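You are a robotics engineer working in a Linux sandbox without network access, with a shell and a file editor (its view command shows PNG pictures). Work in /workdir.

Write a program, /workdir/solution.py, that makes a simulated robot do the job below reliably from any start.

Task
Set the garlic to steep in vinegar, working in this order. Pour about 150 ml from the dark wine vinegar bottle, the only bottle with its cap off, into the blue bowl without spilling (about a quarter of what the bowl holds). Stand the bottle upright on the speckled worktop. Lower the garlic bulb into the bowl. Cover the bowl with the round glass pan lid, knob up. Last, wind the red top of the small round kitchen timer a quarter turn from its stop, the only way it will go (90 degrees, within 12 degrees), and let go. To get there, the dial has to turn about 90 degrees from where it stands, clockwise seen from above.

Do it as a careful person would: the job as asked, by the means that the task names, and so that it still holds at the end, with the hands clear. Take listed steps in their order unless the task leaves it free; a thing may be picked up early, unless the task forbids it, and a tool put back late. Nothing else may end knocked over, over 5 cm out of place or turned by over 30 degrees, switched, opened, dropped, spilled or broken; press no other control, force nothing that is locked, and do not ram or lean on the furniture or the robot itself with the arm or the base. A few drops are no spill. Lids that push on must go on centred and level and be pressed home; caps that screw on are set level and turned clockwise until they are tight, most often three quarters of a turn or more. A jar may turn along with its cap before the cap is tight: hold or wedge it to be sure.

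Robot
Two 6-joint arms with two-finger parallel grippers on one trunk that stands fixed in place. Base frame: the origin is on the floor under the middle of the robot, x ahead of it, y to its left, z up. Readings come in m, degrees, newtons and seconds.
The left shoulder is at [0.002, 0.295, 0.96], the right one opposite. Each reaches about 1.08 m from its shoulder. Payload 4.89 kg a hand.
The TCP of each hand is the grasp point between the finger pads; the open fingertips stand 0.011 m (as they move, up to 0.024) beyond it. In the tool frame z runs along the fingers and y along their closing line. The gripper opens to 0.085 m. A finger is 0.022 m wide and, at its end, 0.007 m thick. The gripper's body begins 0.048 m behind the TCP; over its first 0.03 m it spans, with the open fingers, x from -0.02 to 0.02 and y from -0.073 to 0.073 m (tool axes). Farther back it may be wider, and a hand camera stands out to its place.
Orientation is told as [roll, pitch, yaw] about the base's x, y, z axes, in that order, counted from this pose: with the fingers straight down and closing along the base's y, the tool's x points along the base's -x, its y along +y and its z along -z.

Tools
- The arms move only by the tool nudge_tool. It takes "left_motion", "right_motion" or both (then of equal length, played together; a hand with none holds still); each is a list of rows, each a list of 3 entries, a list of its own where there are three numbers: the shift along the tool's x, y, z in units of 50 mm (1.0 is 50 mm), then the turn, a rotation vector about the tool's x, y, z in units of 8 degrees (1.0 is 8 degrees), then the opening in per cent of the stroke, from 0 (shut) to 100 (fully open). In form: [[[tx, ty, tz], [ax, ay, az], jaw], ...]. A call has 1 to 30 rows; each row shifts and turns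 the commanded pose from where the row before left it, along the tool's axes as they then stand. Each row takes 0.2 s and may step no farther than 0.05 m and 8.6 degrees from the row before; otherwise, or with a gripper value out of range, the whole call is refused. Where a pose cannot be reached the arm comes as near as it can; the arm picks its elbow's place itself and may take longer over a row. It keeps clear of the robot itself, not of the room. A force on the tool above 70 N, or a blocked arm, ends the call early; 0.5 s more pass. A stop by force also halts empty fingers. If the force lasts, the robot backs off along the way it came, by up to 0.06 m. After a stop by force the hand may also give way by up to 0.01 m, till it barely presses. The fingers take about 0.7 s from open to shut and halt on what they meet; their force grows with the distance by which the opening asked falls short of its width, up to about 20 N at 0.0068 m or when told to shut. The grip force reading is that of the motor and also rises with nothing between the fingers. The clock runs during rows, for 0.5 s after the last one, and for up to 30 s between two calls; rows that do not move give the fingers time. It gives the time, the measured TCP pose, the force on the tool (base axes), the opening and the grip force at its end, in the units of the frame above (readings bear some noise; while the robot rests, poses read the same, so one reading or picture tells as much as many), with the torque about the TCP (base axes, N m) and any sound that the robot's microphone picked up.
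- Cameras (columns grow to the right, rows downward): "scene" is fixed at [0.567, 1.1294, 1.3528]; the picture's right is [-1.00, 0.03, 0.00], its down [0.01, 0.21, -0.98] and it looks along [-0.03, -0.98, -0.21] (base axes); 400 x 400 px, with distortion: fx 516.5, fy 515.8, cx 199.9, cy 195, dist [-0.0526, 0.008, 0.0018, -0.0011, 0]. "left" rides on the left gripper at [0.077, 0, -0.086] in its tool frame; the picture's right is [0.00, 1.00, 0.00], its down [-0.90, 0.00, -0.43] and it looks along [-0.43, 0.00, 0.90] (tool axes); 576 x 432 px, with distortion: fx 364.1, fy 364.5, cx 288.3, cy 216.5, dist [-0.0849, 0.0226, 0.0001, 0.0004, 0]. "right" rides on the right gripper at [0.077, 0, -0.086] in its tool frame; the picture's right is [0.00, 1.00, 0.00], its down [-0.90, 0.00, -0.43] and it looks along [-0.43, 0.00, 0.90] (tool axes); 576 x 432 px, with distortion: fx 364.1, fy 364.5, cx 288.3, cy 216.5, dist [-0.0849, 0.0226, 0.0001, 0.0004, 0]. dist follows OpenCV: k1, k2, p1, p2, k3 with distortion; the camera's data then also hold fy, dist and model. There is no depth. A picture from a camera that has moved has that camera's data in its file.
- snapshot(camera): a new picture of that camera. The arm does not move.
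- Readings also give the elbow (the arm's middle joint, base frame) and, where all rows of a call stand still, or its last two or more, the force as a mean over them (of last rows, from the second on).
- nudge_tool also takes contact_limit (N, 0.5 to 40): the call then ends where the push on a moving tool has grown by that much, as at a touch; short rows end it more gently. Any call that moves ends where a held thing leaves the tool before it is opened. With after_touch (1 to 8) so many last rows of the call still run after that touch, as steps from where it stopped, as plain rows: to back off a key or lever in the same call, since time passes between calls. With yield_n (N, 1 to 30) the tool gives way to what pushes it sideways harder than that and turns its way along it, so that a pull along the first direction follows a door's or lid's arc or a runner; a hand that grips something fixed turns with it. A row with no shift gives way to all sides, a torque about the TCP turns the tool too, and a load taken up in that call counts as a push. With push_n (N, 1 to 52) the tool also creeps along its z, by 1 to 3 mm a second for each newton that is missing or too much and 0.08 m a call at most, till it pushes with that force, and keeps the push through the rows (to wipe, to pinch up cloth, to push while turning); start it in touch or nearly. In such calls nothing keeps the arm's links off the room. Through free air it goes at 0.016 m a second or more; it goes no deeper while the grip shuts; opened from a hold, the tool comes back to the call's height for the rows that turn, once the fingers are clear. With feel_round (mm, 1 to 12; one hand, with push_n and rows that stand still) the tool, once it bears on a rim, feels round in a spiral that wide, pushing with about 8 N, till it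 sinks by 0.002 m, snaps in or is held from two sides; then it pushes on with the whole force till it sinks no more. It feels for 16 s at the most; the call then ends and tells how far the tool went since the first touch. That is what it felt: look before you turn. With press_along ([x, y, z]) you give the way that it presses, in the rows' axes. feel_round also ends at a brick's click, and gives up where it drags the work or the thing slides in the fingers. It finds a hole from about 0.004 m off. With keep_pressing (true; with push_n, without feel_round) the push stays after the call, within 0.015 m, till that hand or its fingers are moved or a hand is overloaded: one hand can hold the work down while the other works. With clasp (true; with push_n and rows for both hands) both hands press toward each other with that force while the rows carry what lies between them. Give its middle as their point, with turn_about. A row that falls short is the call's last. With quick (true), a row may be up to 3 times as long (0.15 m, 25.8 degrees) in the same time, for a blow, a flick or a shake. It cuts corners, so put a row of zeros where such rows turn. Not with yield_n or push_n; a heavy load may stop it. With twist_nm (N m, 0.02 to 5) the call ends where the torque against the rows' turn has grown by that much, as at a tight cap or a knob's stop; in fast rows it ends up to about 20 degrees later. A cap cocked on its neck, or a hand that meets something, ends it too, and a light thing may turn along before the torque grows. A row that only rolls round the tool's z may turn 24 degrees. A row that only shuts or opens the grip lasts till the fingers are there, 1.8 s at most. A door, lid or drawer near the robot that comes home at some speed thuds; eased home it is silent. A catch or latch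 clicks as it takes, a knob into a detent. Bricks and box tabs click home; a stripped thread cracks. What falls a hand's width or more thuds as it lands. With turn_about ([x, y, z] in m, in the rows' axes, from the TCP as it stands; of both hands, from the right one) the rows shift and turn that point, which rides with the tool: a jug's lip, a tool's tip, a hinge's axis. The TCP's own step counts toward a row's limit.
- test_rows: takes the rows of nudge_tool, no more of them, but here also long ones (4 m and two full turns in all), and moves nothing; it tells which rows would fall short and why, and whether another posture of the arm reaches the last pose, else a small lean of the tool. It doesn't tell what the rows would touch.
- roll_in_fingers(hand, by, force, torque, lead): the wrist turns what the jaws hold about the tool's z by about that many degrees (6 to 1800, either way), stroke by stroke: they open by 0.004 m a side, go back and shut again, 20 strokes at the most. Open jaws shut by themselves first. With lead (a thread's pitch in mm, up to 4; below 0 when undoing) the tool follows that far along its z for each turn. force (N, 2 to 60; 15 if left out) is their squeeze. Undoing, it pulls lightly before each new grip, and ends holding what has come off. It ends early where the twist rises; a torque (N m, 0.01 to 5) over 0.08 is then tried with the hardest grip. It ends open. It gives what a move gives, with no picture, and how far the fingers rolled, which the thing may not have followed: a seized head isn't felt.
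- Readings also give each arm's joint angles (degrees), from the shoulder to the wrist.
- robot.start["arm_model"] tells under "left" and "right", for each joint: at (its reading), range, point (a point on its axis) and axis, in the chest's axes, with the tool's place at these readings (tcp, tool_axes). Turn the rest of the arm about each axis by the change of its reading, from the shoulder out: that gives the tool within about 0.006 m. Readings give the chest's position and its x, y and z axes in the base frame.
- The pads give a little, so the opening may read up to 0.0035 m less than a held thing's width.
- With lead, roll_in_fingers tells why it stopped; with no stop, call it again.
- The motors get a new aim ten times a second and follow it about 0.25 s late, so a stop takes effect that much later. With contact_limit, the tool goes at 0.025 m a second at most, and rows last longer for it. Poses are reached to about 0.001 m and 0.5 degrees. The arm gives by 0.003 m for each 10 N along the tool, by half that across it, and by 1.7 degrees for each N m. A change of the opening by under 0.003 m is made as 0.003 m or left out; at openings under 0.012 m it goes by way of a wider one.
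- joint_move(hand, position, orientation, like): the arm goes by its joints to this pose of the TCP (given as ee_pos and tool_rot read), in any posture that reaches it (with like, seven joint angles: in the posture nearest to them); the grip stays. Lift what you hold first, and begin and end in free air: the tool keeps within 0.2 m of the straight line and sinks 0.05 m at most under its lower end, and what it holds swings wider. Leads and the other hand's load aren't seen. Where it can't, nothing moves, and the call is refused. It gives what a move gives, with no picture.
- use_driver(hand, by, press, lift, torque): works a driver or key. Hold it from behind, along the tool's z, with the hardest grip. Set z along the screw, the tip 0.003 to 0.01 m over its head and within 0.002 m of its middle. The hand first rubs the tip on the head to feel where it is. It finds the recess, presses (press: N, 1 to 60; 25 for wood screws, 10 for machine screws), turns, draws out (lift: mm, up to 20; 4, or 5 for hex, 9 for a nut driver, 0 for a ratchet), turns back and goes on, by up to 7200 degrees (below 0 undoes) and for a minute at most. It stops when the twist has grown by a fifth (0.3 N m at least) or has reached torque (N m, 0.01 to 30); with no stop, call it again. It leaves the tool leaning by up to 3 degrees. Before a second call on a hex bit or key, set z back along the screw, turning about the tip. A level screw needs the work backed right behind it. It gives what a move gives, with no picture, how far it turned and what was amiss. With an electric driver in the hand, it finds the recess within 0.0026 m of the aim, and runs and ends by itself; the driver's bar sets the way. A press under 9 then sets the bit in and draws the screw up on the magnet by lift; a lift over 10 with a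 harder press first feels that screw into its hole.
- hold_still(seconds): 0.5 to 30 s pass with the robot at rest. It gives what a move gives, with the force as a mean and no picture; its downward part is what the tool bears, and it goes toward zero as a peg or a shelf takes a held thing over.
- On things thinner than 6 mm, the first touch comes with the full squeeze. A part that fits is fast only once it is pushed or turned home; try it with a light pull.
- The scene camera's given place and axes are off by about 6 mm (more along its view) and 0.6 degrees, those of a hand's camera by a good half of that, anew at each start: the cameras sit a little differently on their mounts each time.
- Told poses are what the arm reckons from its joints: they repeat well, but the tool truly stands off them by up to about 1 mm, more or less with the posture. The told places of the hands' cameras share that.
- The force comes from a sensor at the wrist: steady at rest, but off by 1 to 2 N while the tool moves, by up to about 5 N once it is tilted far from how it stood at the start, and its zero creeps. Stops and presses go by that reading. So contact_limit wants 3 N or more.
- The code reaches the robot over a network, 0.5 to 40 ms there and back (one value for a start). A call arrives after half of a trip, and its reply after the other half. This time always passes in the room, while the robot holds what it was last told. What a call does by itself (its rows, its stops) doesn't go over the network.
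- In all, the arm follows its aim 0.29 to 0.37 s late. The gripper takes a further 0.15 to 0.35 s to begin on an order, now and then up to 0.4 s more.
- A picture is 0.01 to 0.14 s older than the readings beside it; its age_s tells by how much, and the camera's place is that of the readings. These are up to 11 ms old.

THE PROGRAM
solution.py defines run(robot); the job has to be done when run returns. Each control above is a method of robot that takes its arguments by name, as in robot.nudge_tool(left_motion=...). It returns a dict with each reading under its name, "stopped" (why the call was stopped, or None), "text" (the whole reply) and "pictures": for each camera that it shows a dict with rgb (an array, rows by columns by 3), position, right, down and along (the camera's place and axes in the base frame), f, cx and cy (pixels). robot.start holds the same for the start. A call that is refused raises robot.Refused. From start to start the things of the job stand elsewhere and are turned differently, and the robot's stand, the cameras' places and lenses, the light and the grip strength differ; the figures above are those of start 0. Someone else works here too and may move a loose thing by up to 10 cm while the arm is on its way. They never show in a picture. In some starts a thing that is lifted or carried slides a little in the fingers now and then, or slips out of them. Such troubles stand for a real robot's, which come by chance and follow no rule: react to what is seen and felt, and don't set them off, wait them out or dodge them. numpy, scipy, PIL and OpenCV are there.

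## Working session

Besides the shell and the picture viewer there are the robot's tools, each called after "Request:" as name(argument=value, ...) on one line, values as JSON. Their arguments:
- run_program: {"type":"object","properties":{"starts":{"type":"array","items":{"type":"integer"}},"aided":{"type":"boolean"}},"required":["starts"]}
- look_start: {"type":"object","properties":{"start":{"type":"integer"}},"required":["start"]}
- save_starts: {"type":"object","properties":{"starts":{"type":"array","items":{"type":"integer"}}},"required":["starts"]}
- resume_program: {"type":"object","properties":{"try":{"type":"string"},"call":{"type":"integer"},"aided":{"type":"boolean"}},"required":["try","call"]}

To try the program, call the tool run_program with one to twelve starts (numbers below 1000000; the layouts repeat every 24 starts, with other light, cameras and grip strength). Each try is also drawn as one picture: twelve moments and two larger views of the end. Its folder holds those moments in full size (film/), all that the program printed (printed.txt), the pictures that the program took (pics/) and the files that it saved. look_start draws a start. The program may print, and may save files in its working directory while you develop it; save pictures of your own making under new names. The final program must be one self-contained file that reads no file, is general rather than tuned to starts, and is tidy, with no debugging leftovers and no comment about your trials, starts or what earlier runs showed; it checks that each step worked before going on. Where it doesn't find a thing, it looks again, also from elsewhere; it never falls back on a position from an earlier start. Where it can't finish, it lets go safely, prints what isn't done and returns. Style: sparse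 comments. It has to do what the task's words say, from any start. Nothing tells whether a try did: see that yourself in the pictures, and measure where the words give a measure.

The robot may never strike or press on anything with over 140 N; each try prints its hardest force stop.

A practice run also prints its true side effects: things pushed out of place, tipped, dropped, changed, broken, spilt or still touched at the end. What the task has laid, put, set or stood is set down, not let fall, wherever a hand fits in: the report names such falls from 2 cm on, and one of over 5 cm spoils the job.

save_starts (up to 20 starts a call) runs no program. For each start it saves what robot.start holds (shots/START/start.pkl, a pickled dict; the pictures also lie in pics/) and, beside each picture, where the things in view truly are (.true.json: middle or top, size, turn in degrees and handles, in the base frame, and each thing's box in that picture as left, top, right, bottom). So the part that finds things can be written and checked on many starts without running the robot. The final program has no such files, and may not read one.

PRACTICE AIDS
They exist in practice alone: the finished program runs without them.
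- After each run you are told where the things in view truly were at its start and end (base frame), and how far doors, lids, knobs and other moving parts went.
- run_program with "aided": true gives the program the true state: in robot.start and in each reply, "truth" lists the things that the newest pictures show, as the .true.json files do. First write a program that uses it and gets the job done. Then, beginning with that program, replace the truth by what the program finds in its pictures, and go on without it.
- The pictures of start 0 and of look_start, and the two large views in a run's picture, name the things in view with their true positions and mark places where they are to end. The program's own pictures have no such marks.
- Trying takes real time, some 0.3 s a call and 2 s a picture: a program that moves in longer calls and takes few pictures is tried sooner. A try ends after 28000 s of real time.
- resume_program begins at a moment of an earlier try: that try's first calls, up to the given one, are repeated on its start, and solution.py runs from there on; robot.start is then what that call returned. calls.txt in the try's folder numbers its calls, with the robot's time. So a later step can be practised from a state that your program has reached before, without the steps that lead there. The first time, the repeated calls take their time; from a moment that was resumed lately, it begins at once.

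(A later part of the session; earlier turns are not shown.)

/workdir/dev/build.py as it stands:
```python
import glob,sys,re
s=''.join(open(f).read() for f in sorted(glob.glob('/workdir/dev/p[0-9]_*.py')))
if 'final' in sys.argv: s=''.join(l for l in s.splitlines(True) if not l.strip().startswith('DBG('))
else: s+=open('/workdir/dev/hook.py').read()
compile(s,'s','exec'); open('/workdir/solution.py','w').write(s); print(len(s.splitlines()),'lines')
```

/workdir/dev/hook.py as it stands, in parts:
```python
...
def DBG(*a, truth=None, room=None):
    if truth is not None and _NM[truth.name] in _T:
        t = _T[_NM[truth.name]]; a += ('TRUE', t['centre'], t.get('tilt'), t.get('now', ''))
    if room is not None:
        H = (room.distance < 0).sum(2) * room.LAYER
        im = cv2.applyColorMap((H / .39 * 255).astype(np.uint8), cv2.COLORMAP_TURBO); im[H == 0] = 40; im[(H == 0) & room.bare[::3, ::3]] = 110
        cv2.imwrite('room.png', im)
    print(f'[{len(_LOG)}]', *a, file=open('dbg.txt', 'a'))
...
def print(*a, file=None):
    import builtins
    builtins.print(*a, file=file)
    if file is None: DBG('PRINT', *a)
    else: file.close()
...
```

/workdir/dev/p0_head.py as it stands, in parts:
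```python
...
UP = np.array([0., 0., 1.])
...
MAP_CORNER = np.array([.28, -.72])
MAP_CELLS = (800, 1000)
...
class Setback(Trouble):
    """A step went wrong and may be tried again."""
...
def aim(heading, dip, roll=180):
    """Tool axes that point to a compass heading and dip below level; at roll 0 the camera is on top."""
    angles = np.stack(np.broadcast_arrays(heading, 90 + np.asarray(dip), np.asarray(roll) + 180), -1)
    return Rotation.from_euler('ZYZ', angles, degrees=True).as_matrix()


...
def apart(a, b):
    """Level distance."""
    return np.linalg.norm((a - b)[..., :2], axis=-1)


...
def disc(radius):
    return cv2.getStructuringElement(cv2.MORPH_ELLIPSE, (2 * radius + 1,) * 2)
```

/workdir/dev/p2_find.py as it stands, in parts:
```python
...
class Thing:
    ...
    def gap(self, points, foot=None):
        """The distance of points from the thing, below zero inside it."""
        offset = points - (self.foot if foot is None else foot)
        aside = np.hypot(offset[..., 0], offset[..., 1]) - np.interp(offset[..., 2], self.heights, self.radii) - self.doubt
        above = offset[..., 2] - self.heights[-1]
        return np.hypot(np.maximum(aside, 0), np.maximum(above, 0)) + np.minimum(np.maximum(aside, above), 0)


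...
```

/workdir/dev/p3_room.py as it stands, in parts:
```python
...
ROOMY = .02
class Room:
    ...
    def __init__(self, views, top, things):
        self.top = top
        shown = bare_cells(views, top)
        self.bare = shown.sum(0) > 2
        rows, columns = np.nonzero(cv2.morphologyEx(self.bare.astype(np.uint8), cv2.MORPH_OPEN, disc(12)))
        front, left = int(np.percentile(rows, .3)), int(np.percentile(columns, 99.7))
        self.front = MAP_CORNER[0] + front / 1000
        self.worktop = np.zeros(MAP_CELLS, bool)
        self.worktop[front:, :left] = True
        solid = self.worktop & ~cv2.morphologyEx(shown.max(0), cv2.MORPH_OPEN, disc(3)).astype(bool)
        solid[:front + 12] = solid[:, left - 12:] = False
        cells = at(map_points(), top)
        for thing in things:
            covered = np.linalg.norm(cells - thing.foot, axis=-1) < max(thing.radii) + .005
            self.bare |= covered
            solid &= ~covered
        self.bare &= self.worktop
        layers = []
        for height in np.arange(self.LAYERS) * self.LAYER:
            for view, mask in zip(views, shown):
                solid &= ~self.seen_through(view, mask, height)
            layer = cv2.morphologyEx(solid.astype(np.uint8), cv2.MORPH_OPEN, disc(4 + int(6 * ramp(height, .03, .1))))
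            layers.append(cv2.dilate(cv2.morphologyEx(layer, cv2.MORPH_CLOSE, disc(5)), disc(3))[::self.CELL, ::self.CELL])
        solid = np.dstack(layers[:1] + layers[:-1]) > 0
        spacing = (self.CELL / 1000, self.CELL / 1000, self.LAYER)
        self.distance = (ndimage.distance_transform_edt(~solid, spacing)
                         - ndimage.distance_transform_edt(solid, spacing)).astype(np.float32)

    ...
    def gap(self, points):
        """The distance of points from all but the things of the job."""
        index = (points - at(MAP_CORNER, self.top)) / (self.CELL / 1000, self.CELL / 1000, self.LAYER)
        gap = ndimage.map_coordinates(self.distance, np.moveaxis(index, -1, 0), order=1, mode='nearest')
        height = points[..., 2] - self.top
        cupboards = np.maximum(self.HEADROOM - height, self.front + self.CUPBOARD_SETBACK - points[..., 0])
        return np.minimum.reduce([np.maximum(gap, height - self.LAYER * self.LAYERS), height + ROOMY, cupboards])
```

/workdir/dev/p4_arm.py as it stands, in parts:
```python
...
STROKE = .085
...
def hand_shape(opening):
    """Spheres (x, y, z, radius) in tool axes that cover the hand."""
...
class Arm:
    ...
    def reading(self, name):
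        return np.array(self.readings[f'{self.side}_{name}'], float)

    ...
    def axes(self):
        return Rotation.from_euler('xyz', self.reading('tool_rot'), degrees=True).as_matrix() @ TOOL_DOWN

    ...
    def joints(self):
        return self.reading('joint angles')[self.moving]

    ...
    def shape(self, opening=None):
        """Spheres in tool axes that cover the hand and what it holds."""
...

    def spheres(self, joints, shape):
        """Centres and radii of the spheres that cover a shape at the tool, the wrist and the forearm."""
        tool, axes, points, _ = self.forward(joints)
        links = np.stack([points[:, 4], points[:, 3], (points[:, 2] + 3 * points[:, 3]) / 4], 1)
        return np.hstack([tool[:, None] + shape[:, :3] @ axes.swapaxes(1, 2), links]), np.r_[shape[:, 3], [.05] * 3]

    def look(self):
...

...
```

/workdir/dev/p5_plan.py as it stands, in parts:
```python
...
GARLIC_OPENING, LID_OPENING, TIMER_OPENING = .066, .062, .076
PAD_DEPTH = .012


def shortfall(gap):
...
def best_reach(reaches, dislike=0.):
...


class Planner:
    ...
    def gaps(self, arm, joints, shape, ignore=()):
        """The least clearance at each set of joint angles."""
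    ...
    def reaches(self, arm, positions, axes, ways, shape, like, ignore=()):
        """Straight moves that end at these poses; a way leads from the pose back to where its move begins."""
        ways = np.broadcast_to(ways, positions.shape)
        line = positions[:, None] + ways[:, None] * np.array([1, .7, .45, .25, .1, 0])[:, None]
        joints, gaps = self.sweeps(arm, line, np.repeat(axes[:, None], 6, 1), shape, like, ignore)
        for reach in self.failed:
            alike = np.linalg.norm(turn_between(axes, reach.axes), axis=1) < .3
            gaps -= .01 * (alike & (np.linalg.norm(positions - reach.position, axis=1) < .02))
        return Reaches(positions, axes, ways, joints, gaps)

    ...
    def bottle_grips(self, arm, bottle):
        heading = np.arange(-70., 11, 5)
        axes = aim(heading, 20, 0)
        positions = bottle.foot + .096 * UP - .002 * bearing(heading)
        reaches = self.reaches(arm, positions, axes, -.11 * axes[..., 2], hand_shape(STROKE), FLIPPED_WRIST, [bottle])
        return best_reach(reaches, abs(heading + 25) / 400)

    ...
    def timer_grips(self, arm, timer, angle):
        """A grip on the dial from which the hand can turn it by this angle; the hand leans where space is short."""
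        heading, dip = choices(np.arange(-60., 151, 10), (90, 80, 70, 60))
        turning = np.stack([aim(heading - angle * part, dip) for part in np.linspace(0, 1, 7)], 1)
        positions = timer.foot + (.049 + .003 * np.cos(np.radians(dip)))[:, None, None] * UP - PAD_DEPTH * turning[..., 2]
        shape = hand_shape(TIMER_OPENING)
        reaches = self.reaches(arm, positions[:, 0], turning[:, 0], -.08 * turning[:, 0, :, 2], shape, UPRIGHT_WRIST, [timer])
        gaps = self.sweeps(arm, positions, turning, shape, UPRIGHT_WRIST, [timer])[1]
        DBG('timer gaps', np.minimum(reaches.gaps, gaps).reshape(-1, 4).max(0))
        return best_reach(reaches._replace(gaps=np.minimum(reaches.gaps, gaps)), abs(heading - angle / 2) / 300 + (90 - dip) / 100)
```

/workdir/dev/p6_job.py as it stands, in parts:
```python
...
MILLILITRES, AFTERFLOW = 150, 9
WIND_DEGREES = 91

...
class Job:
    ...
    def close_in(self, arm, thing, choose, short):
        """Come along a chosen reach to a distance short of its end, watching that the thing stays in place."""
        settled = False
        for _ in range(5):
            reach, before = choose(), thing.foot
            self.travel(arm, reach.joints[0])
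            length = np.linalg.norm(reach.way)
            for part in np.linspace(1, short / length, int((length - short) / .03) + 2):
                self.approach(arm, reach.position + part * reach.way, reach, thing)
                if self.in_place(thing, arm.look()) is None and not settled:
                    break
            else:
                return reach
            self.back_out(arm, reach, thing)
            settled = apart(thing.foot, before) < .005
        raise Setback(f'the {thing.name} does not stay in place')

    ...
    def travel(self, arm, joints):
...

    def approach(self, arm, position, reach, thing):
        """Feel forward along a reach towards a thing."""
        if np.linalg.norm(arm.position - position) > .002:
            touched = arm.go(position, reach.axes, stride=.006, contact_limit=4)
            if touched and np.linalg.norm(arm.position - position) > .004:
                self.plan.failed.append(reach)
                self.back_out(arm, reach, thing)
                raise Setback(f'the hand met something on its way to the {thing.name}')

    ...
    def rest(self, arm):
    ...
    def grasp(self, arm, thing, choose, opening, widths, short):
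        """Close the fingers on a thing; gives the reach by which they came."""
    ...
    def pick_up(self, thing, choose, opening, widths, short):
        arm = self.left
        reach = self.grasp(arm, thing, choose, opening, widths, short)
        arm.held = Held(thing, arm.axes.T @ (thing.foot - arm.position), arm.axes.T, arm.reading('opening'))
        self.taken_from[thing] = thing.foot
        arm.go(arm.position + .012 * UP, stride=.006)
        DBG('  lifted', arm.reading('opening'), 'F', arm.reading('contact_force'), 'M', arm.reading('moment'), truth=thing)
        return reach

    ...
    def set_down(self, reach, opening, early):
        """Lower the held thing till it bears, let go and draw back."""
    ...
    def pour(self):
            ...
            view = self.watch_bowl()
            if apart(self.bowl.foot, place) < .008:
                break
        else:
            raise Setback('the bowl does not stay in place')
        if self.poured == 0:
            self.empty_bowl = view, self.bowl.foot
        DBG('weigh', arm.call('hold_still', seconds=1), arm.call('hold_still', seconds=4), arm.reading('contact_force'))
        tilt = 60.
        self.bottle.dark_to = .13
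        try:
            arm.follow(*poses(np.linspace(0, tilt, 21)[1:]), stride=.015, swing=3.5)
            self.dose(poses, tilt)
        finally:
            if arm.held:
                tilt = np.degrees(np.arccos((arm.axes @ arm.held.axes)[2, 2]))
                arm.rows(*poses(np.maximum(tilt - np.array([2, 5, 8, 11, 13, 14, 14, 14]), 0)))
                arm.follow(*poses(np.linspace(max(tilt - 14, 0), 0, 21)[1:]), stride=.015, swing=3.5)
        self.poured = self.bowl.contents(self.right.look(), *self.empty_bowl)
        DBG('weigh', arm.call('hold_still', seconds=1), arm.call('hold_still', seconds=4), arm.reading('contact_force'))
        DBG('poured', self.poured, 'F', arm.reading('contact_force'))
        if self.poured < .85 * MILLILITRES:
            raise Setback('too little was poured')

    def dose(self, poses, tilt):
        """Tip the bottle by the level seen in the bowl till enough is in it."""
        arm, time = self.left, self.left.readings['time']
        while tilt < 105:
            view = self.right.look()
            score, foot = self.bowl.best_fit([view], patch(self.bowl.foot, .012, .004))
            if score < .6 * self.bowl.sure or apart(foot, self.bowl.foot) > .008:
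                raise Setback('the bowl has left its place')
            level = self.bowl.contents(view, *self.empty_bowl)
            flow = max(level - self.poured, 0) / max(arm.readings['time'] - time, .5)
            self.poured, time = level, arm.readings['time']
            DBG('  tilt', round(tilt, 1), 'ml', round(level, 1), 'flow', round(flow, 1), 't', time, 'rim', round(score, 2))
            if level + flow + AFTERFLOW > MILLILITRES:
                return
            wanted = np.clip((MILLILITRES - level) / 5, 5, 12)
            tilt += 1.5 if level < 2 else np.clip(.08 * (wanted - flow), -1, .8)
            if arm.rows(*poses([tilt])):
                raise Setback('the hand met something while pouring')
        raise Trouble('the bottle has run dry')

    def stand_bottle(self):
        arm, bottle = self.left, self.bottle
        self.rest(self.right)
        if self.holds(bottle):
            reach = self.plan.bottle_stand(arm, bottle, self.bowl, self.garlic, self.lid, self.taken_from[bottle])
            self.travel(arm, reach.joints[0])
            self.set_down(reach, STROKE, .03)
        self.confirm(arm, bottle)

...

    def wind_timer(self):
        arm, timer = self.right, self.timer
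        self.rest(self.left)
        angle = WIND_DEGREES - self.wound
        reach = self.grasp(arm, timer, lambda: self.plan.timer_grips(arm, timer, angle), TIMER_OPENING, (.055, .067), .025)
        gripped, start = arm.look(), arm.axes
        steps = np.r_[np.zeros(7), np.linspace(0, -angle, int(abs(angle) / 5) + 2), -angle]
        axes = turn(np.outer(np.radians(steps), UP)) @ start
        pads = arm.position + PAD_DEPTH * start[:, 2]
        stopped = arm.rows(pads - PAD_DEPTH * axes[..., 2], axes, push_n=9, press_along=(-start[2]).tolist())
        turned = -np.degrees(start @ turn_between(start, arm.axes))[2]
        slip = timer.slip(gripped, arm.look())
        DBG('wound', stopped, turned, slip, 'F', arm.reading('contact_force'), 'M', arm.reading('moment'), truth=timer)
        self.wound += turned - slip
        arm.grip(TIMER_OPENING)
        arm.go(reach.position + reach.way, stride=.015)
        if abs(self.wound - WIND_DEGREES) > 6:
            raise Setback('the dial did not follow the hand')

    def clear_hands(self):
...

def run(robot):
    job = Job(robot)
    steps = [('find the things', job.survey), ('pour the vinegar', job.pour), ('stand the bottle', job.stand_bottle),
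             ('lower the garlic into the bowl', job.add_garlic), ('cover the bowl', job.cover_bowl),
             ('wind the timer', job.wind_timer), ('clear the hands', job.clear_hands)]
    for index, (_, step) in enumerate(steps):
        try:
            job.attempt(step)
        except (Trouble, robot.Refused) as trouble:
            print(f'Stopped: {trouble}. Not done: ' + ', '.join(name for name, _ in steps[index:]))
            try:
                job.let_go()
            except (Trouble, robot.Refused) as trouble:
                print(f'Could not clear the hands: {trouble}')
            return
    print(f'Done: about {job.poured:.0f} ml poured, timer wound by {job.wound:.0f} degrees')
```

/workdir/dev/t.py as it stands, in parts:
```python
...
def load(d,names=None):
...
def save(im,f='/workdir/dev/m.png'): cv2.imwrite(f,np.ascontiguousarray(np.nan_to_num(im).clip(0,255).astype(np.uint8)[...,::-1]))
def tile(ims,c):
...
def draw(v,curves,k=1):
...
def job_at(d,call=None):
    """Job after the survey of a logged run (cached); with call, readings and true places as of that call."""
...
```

View /workdir/dev/m.png

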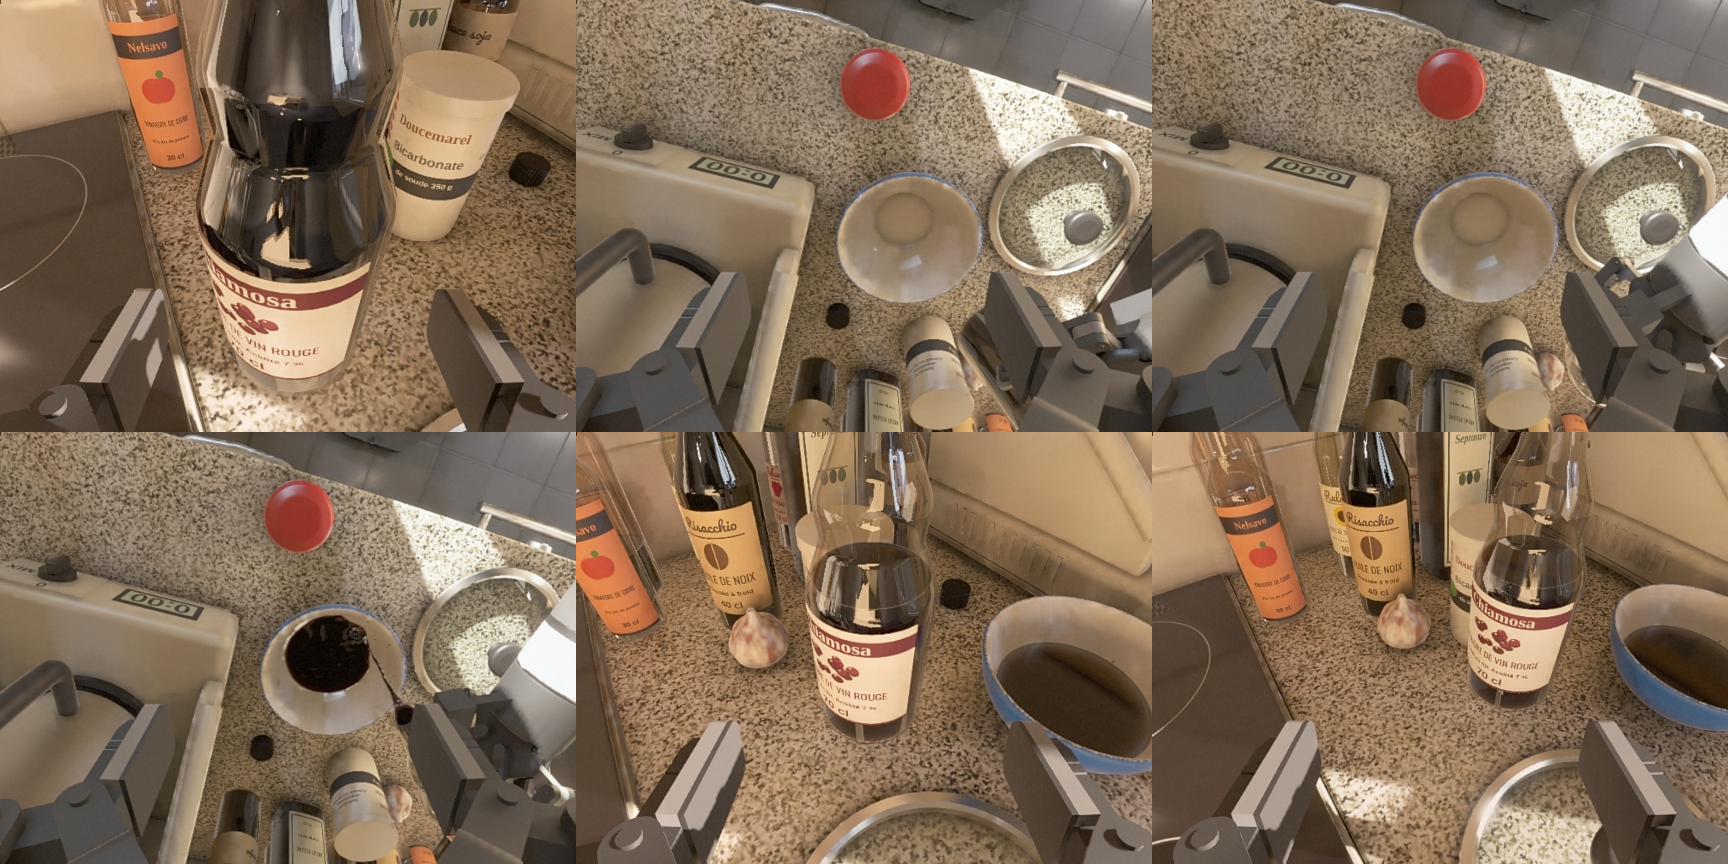

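```bash
cd /workdir/dev; cat > c22.py <<'E'
from t import *
V,T=load('/workdir/runs/005_start2',['b2','b3','b4','b5','l74','e'])
print({n:(v.hand,v.state['left_opening'],v.state['left_ee_pos'],v.truth.get('wine vinegar bottle',{}).get('tilt')) for n,v in V.items()})
save(tile([draw(v,[]) for v in V.values()],3))
E
python3 c22.py
```

```text
{'e': ('right', 0.0853, [0.3826, 0.0657, 1.2911], 0), 'b2': ('left', 0.0853, [0.8015, 0.1114, 1.0428], 0), 'b3': ('left', 0.0771, [0.8011, 0.1111, 1.0429], 0), 'b4': ('left', 0.0771, [0.7711, 0.1308, 1.1324], 0), 'l74': ('left', 0.0771, [0.6084, 0.0254, 1.0842], 74), 'b5': ('left', 0.0771, [0.5994, 0.0059, 1.111], 0)}
```

View /workdir/dev/m.png

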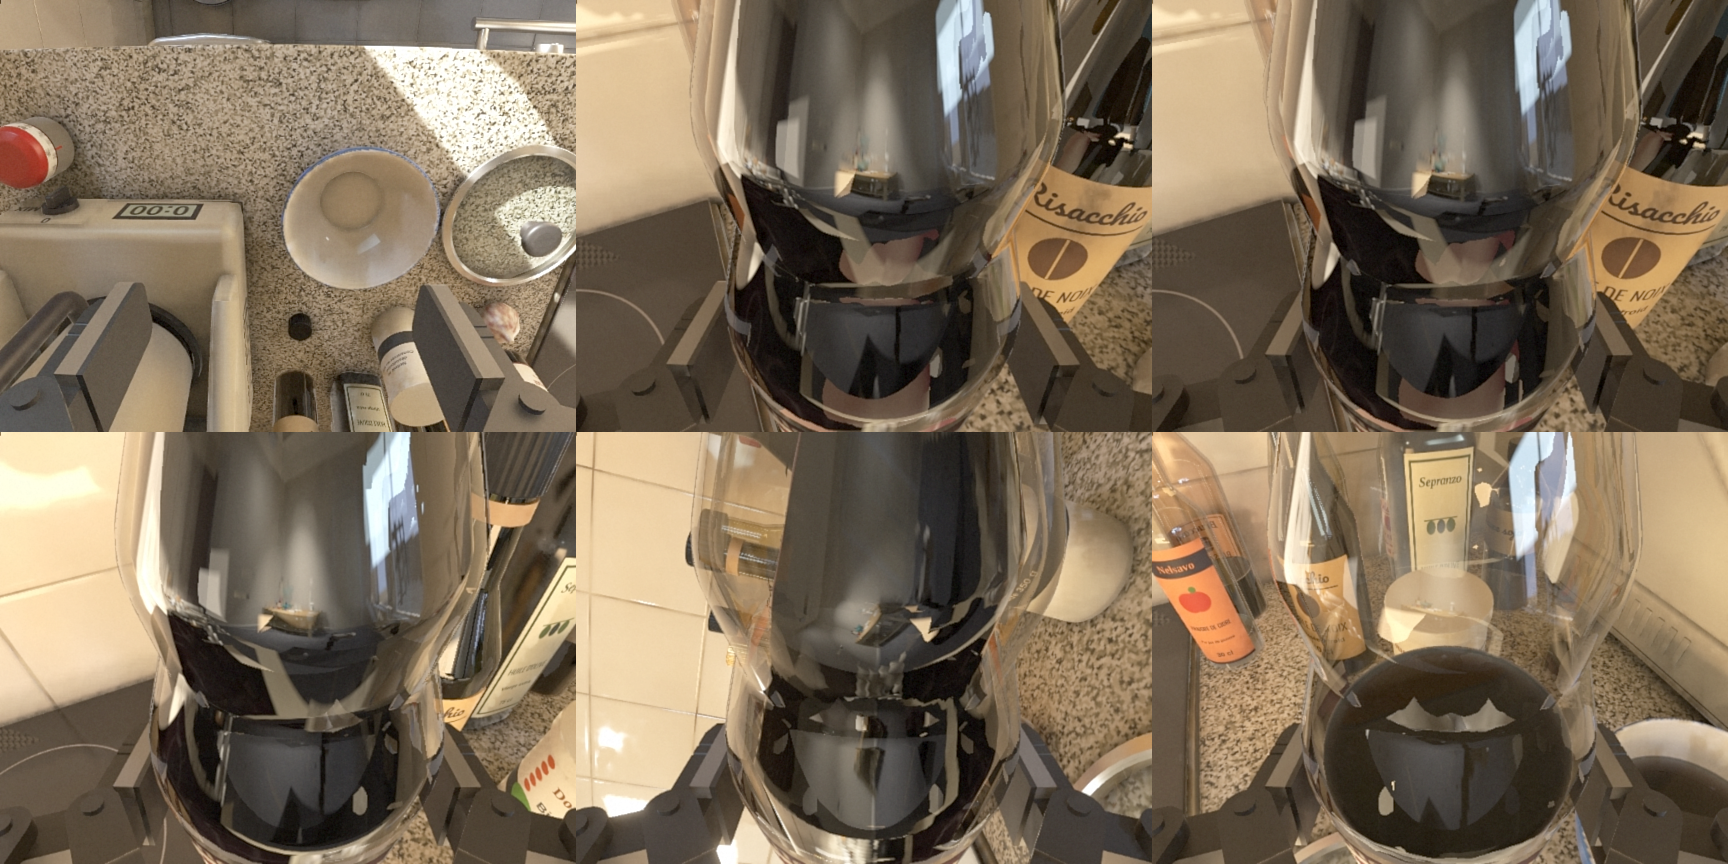

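```bash
cd /workdir/dev; python3 - <<'E'
def sub(f,a,b,n=1):
    s=open(f).read(); assert s.count(a)>=1,(f,a); open(f,'w').write(s.replace(a,b))
f='p3_room.py'
sub(f,"""        self.worktop = np.zeros(MAP_CELLS, bool)
""","""        seen = cv2.morphologyEx(shown.max(0), cv2.MORPH_OPEN, disc(3)).astype(bool)
        self.right_wall = MAP_CORNER[1] + np.percentile(np.nonzero(seen)[1], .3) / 1000
        self.worktop = np.zeros(MAP_CELLS, bool)
""")
sub(f,"self.worktop & ~cv2.morphologyEx(shown.max(0), cv2.MORPH_OPEN, disc(3)).astype(bool)","self.worktop & ~seen")
sub(f,"""        return np.minimum.reduce([np.maximum(gap, height - self.LAYER * self.LAYERS), height + ROOMY, cupboards])""",
"""        clutter = np.maximum(gap, height - self.LAYER * self.LAYERS)
        return np.minimum.reduce([clutter, height + ROOMY, cupboards, points[..., 1] - self.right_wall])""")
f='p4_arm.py'
sub(f,"""        links = np.stack([points[:, 4], points[:, 3], (points[:, 2] + 3 * points[:, 3]) / 4], 1)
""","""        elbow, forearm, wrist = points[:, 2], points[:, 3], points[:, 4]
        links = np.stack([wrist, forearm, forearm + (forearm - wrist) / 4, forearm + (elbow - forearm) / 4], 1)
""")
sub(f,"[.05] * 3","[.05] * 4")
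f='p5_plan.py'
sub(f,"""        return best_reach(reaches._replace(gaps=np.minimum(reaches.gaps, gaps)), abs(heading - angle / 2) / 300 + (90 - dip) / 100)""","""        return reaches._replace(gaps=np.minimum(reaches.gaps, gaps)), abs(heading - angle / 2) / 300 + (90 - dip) / 100""")
sub(f,"gaps -= .01 * (alike","gaps -= .015 * (alike")
sub(f,"""        axes = aim(heading, 20, 0)
        positions = bottle.foot + .096 * UP""","""        axes = aim(heading, GRIP_DIP, 0)
        positions = bottle.foot + GRIP_HEIGHT * UP""")
sub(f,"PAD_DEPTH = .012\n","PAD_DEPTH = .012\nGRIP_DIP, GRIP_HEIGHT = 20, .096\n")
f='p6_job.py'
s=open(f).read()
a=s.index("    def wind_timer(self"); b=s.index("        gripped, start = ")
s=s[:a]+'''    def wind_timer(self):
        """Wind the dial, in two strokes where there is no room for one."""
        self.rest(self.left)
        for _ in range(5):
            angle = WIND_DEGREES - self.wound
            if abs(angle) < 6:
                return
            cramped = angle > 50 and self.plan.timer_grips(self.right, self.timer, angle)[0].gaps.max() < .008
            self.turn_dial(angle / 2 if cramped else angle)
        raise Setback('the dial does not follow the hand')

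    def turn_dial(self, angle):
        arm, timer = self.right, self.timer
        reach = self.grasp(arm, timer, lambda: best_reach(*self.plan.timer_grips(arm, timer, angle)), TIMER_OPENING, (.055, .067), .025)
'''+s[b:]
s=s.replace("""        if abs(self.wound - WIND_DEGREES) > 6:
            raise Setback('the dial did not follow the hand')
""","").replace("WIND_DEGREES = 91","WIND_DEGREES = 92")
s=s.replace("""            self.travel(arm, reach.joints[0])
            length =""","""            self.line_up(arm, reach)
            length =""")
s=s.replace("""    def approach(self""","""    def line_up(self, arm, reach):
        try:
            self.travel(arm, reach.joints[0])
        except Setback:
            self.plan.failed.append(reach)
            raise

    def approach(self""")
s=s.replace("""        DBG('  lifted'""","""        DBG('inhand', arm.look() and 0)
        DBG('  lifted'""")
s=s.replace("""        tilt = 60.
""","""        DBG('inhand', arm.look() and 0)
        tilt = 60.
""")
s=s.replace("""            wanted = np.clip(""","""            DBG('inhand', np.random.rand() < .15 and arm.look() and 0)
            wanted = np.clip(""")
s=s.replace("""        DBG('poured', self.poured""","""        DBG('inhand', arm.look() and 0)
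        DBG('poured', self.poured""")
s=s.replace("""            self.set_down(reach, STROKE, .03)""","""            DBG('inhand', arm.look() and 0)
            self.set_down(reach, STROKE, .03)""")
open(f,'w').write(s)
sub('hook.py',"def run(robot):\n","""def run(robot):
    global GRIP_DIP, GRIP_HEIGHT
    GRIP_DIP, GRIP_HEIGHT = [(20, .096), (4, .096), (12, .108), (29, .108), (8, .104), (26, .1)][int(abs(robot.start['left_ee_pos'][0]) * 1e4) % 6]; DBG('grip', GRIP_DIP, GRIP_HEIGHT)
""")
E
rm -f ../runs/*/survey.pk; cat > c20.py <<'E'
from t import *
for d,c in (('010_start2',186),('009_start6',177),('009_start13',177)):
    j=job_at(d,c); print(j.plan.room.right_wall)
    for ang in (92,46):
        r=best_reach(*j.plan.timer_grips(j.right,j.timer,ang)); print(d,ang,r.gap,r.axes[:,2],r.joints[-1].round())
j=job_at('010_start2',187); a=j.right; print('gap at block',j.plan.gaps(a,a.joints[None],a.shape()))
s,l=pickle.load(open('/workdir/runs/010_start11/log.pk','rb'))
for i in range(130,138):
    n,k,o=l[i-1]
    if n!='snapshot': print(i,[o['left_'+a] for a in('ee_pos','tool_rot','contact_force','moment')],o['stopped'] and o['stopped'][:20],[ (t['centre']) for t in o['truth'] if t['name']=='garlic bulb'])
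E
python3 c20.py; grep -E "survey garlic|grasp garlic|spot garlic" ../runs/010_start11/dbg.txt | cut -c1-120; python3 build.py
```

```text
-0.639
timer gaps [-0.0094  0.0058  0.0035  0.0025]
010_start2 92 0.005816135605800674 [ 0.1116  0.133  -0.9848] [-30. -13. 122. 112.  80. -80.]
timer gaps [-0.0067  0.0093  0.0199  0.0187]
010_start2 46 0.01993652433156967 [ 0.3214  0.117  -0.9397] [-34. -20. 132. 124.  74. -52.]
-0.639
timer gaps [-0.0219 -0.0023  0.0054  0.0063]
009_start6 92 0.0054495129734277725 [ 0.2198  0.262  -0.9397] [-13. -15. 128. 122.  72. -62.]
timer gaps [-0.0174 -0.0024  0.0177  0.0226]
009_start6 46 0.01768754443526268 [ 0.3214  0.117  -0.9397] [ -8. -16. 131. 133.  81. -27.]
-0.639
timer gaps [-0.0105  0.0078  0.0102  0.014 ]
009_start13 92 0.013987600803375244 [ 0.3214  0.383  -0.866 ] [-18. -18. 134. 128.  62. -65.]
timer gaps [-0.0094  0.0086  0.025   0.0255]
009_start13 46 0.02500847913324833 [ 0.3214  0.117  -0.9397] [ -6. -16. 131. 133.  81. -25.]
gap at block [-0.0119]
130 [[0.7307, 0.0508, 1.0374], [-5.6, -29.3, -29.1], [0.5, 0.1, 0.3], [-0.02, 0.06, -0.03]] None [[0.762, 0.025, 0.973]]
132 [[0.7396, 0.0435, 1.0168], [-5.8, -29.6, -28.1], [0.6, -0.4, 0.4], [0.06, 0.11, 0.0]] None [[0.762, 0.025, 0.973]]
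134 [[0.7544, 0.0312, 0.9853], [-5.8, -29.5, -28.1], [1.3, -0.3, -0.4], [0.02, 0.17, -0.05]] stopped in row 10 (l [[0.762, 0.025, 0.973]]
135 [[0.7122, 0.0665, 1.078], [-5.8, -29.6, -28.5], [0.7, -0.5, -0.1], [0.05, 0.08, -0.02]] None [[0.762, 0.025, 0.973]]
136 [[0.6951, 0.079, 1.098], [-5.8, -29.6, -28.5], [0.9, -0.6, -0.1], [0.11, 0.13, -0.03]] None [[0.762, 0.025, 0.973]]
[29] survey garlic 0.61 [0.7623 0.0243 0.944 ] TRUE [0.762, 0.025, 0.973] 0 
[127] spot garlic 1 0.47 [0.763  0.0236 0.944 ] moved 1.0 home 0.48 TRUE [0.762, 0.025, 0.973] 0 
[129] spot garlic 1 0.46 [0.7638 0.0228 0.944 ] moved 2.1 home 0.46 TRUE [0.762, 0.025, 0.973] 0 
[131] spot garlic 1 0.48 [0.7638 0.0232 0.944 ] moved 1.9 home 0.48 TRUE [0.762, 0.025, 0.973] 0 
[133] spot garlic 1 0.37 [0.7644 0.0226 0.944 ] moved 2.7 home 0.37 TRUE [0.762, 0.025, 0.973] 0 
[133] grasp garlic gap 0.0058 q [ 16.  33.  84. 145.  78. -11.] TRUE [0.762, 0.025, 0.973] 0 
[139] spot garlic 2 0.56 [0.7623 0.0229 0.944 ] moved 1.4 home 0.56 TRUE [0.762, 0.025, 0.973] 0 
[141] spot garlic 1 0.52 [0.7624 0.0239 0.944 ] moved 1.1 home 0.52 TRUE [0.762, 0.025, 0.973] 0 
[143] spot garlic 1 0.61 [0.7624 0.0239 0.944 ] moved 1.1 home 0.61 TRUE [0.762, 0.025, 0.973] 0 
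[145] spot garlic 1 0.68 [0.7624 0.0243 0.944 ] moved 1.5 home 0.68 TRUE [0.762, 0.025, 0.973] 0 
[147] spot garlic 1 0.64 [0.7631 0.0236 0.944 ] moved 1.1 home 0.64 TRUE [0.762, 0.025, 0.973] 0 
[147] grasp garlic gap 0.0035 q [ 20.  38.  68. 120.  90. -30.] TRUE [0.762, 0.025, 0.973] 0 
[162] spot garlic 1 0.57 [ 0.5571 -0.145   0.952 ] moved 1.4 home 0.61 TRUE [0.555, -0.143, 0.981] 0 
1345 lines
```

```bash
cd /workdir/dev; cat > c23.py <<'E'
from t import *
import json
for f in sorted(glob.glob('/workdir/shots/11/**/*.true.json',recursive=True))+sorted(glob.glob('/workdir/shots/5/**/*.true.json',recursive=True)):
    for t in json.load(open(f)) if isinstance(json.load(open(f)),list) else json.load(open(f)).get('things',[]):
        if any(k in t['name'] for k in('walnut','bicarb','garlic')): print(t['name'],t.get('centre'),t.get('size'),t.get('tilt'))
for d,c in (('010_start11',134),('009_start5',140),('010_start9',0),('010_start12',0)):
    if not c: c=[int(x[1:x.index(']')]) for x in open(f'/workdir/runs/{d}/dbg.txt') if 'grasp garlic' in x][0]+1
    j=job_at(d,c); a=j.left; sh=hand_shape(.066); P=a.position+sh[:,:3]@a.axes.T
    print(d,a.position,a.reading('tool_rot'),a.joints)
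    C,R=a.spheres(a.joints[None],sh); g=j.plan.room.gap(C[0])-R
    for k in np.argsort(g)[:3]: print('   room',k,sh[k] if k<len(sh) else 'link',C[0,k],g[k].round(4))
    g=j.bottle.gap(C[0])-R;k=g.argmin(); print('   bottle',k,g[k].round(4))
    g=np.where(P[:,2]-sh[:,3]<1.066,apart(P,np.array([.728,-.05,0]))-.037-sh[:,3],1); k=g.argmin(); print('   tub',sh[k],P[k],g[k].round(4))
    g=apart(P,np.array([.822,.01,0]))-np.interp(P[:,2],[1.07,1.13],[.028,.014])-sh[:,3]; k=g.argmin(); print('   walnut',sh[k],P[k],g[k].round(4))
E
python3 c23.py | uniq
```

```text
garlic bulb [0.762, 0.025, 0.973] [0.054, 0.051, 0.056] 0
bicarbonate lid [0.728, -0.05, 1.061] [0.075, 0.073, 0.011] 0
walnut oil bottle cap [0.822, 0.01, 1.195] [0.032, 0.031, 0.028] 0
garlic bulb [0.762, 0.025, 0.973] [0.054, 0.051, 0.056] 0
bicarbonate lid [0.728, -0.05, 1.061] [0.075, 0.073, 0.011] 0
walnut oil bottle cap [0.822, 0.01, 1.195] [0.032, 0.031, 0.028] 0
garlic bulb [0.762, 0.025, 0.973] [0.054, 0.051, 0.056] 0
bicarbonate lid [0.728, -0.05, 1.061] [0.075, 0.073, 0.011] 0
walnut oil bottle cap [0.822, 0.01, 1.195] [0.032, 0.031, 0.028] 0
010_start11 [0.7544 0.0312 0.9853] [ -5.8 -29.5 -28.1] [ 15.9  31.7  84.6 144.2  78.3 -10.8]
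   room 0 [-0.012 -0.041  0.018  0.   ] [ 0.7495 -0.0141  0.9791] 0.0072
   room 2 [ 0.    -0.041  0.018  0.   ] [ 0.7403 -0.0092  0.9732] 0.009
   room 6 [-0.012 -0.041  0.     0.   ] [ 0.7425 -0.0084  0.9947] 0.0103
   bottle 40 0.0109
   tub [-0.012 -0.064 -0.047  0.   ] [ 0.7127 -0.0134  1.0375] 0.0027
   walnut [-0.012  0.041  0.018  0.   ] [0.7915 0.0555 0.972 ] 0.0268
009_start5 [0.7625 0.0296 0.9856] [-11.2 -28.2 -27.4] [ 14.3  33.   81.7 139.9  72.9 -12. ]
   room 0 [-0.012 -0.041  0.018  0.   ] [ 0.7553 -0.0162  0.9831] 0.0066
   room 2 [ 0.    -0.041  0.018  0.   ] [ 0.7459 -0.0113  0.9775] 0.0069
   room 24 [-0.012 -0.064 -0.047  0.   ] [ 0.7221 -0.0102  1.0433] 0.0078
   bottle 40 0.0302
   tub [-0.012 -0.064 -0.047  0.   ] [ 0.7226 -0.0102  1.0429] 0.0032
   walnut [-0.012  0.041  0.018  0.   ] [0.7995 0.0518 0.9687] 0.0194
010_start9 [0.7612 0.0282 0.9754] [  0.3 -22.1 -49.7] [ 16.   35.1  75.8 129.8  78.2 -31.6]
   room 1 [-0.012  0.041  0.018  0.   ] [0.8041 0.041  0.9642] 0.0046
   room 0 [-0.012 -0.041  0.018  0.   ] [ 0.7418 -0.0122  0.9638] 0.0058
   room 53 [-0.04   0.    -0.097  0.024] [0.7612 0.0273 1.0811] 0.0085
   bottle 40 0.0179
   tub [-0.012 -0.041  0.018  0.   ] [ 0.7416 -0.012   0.963 ] 0.0034
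   walnut [-0.012  0.041  0.018  0.   ] [0.8041 0.0412 0.9634] 0.008
010_start12 [0.7598 0.0278 0.9746] [ -5.9 -29.3 -38.1] [ 14.5  33.5  82.5 141.1  73.2 -21.4]
   room 0 [-0.012 -0.041  0.018  0.   ] [ 0.7471 -0.016   0.9689] 0.005
   room 2 [ 0.    -0.041  0.018  0.   ] [ 0.7389 -0.0095  0.963 ] 0.0085
   room 6 [-0.012 -0.041  0.     0.   ] [ 0.7413 -0.0091  0.9845] 0.0093
   bottle 28 0.0073
   tub [-0.012 -0.041  0.018  0.   ] [ 0.747  -0.0163  0.9685] 0.0017
   walnut [-0.012  0.041  0.018  0.   ] [0.8006 0.0453 0.9612] 0.0133
```

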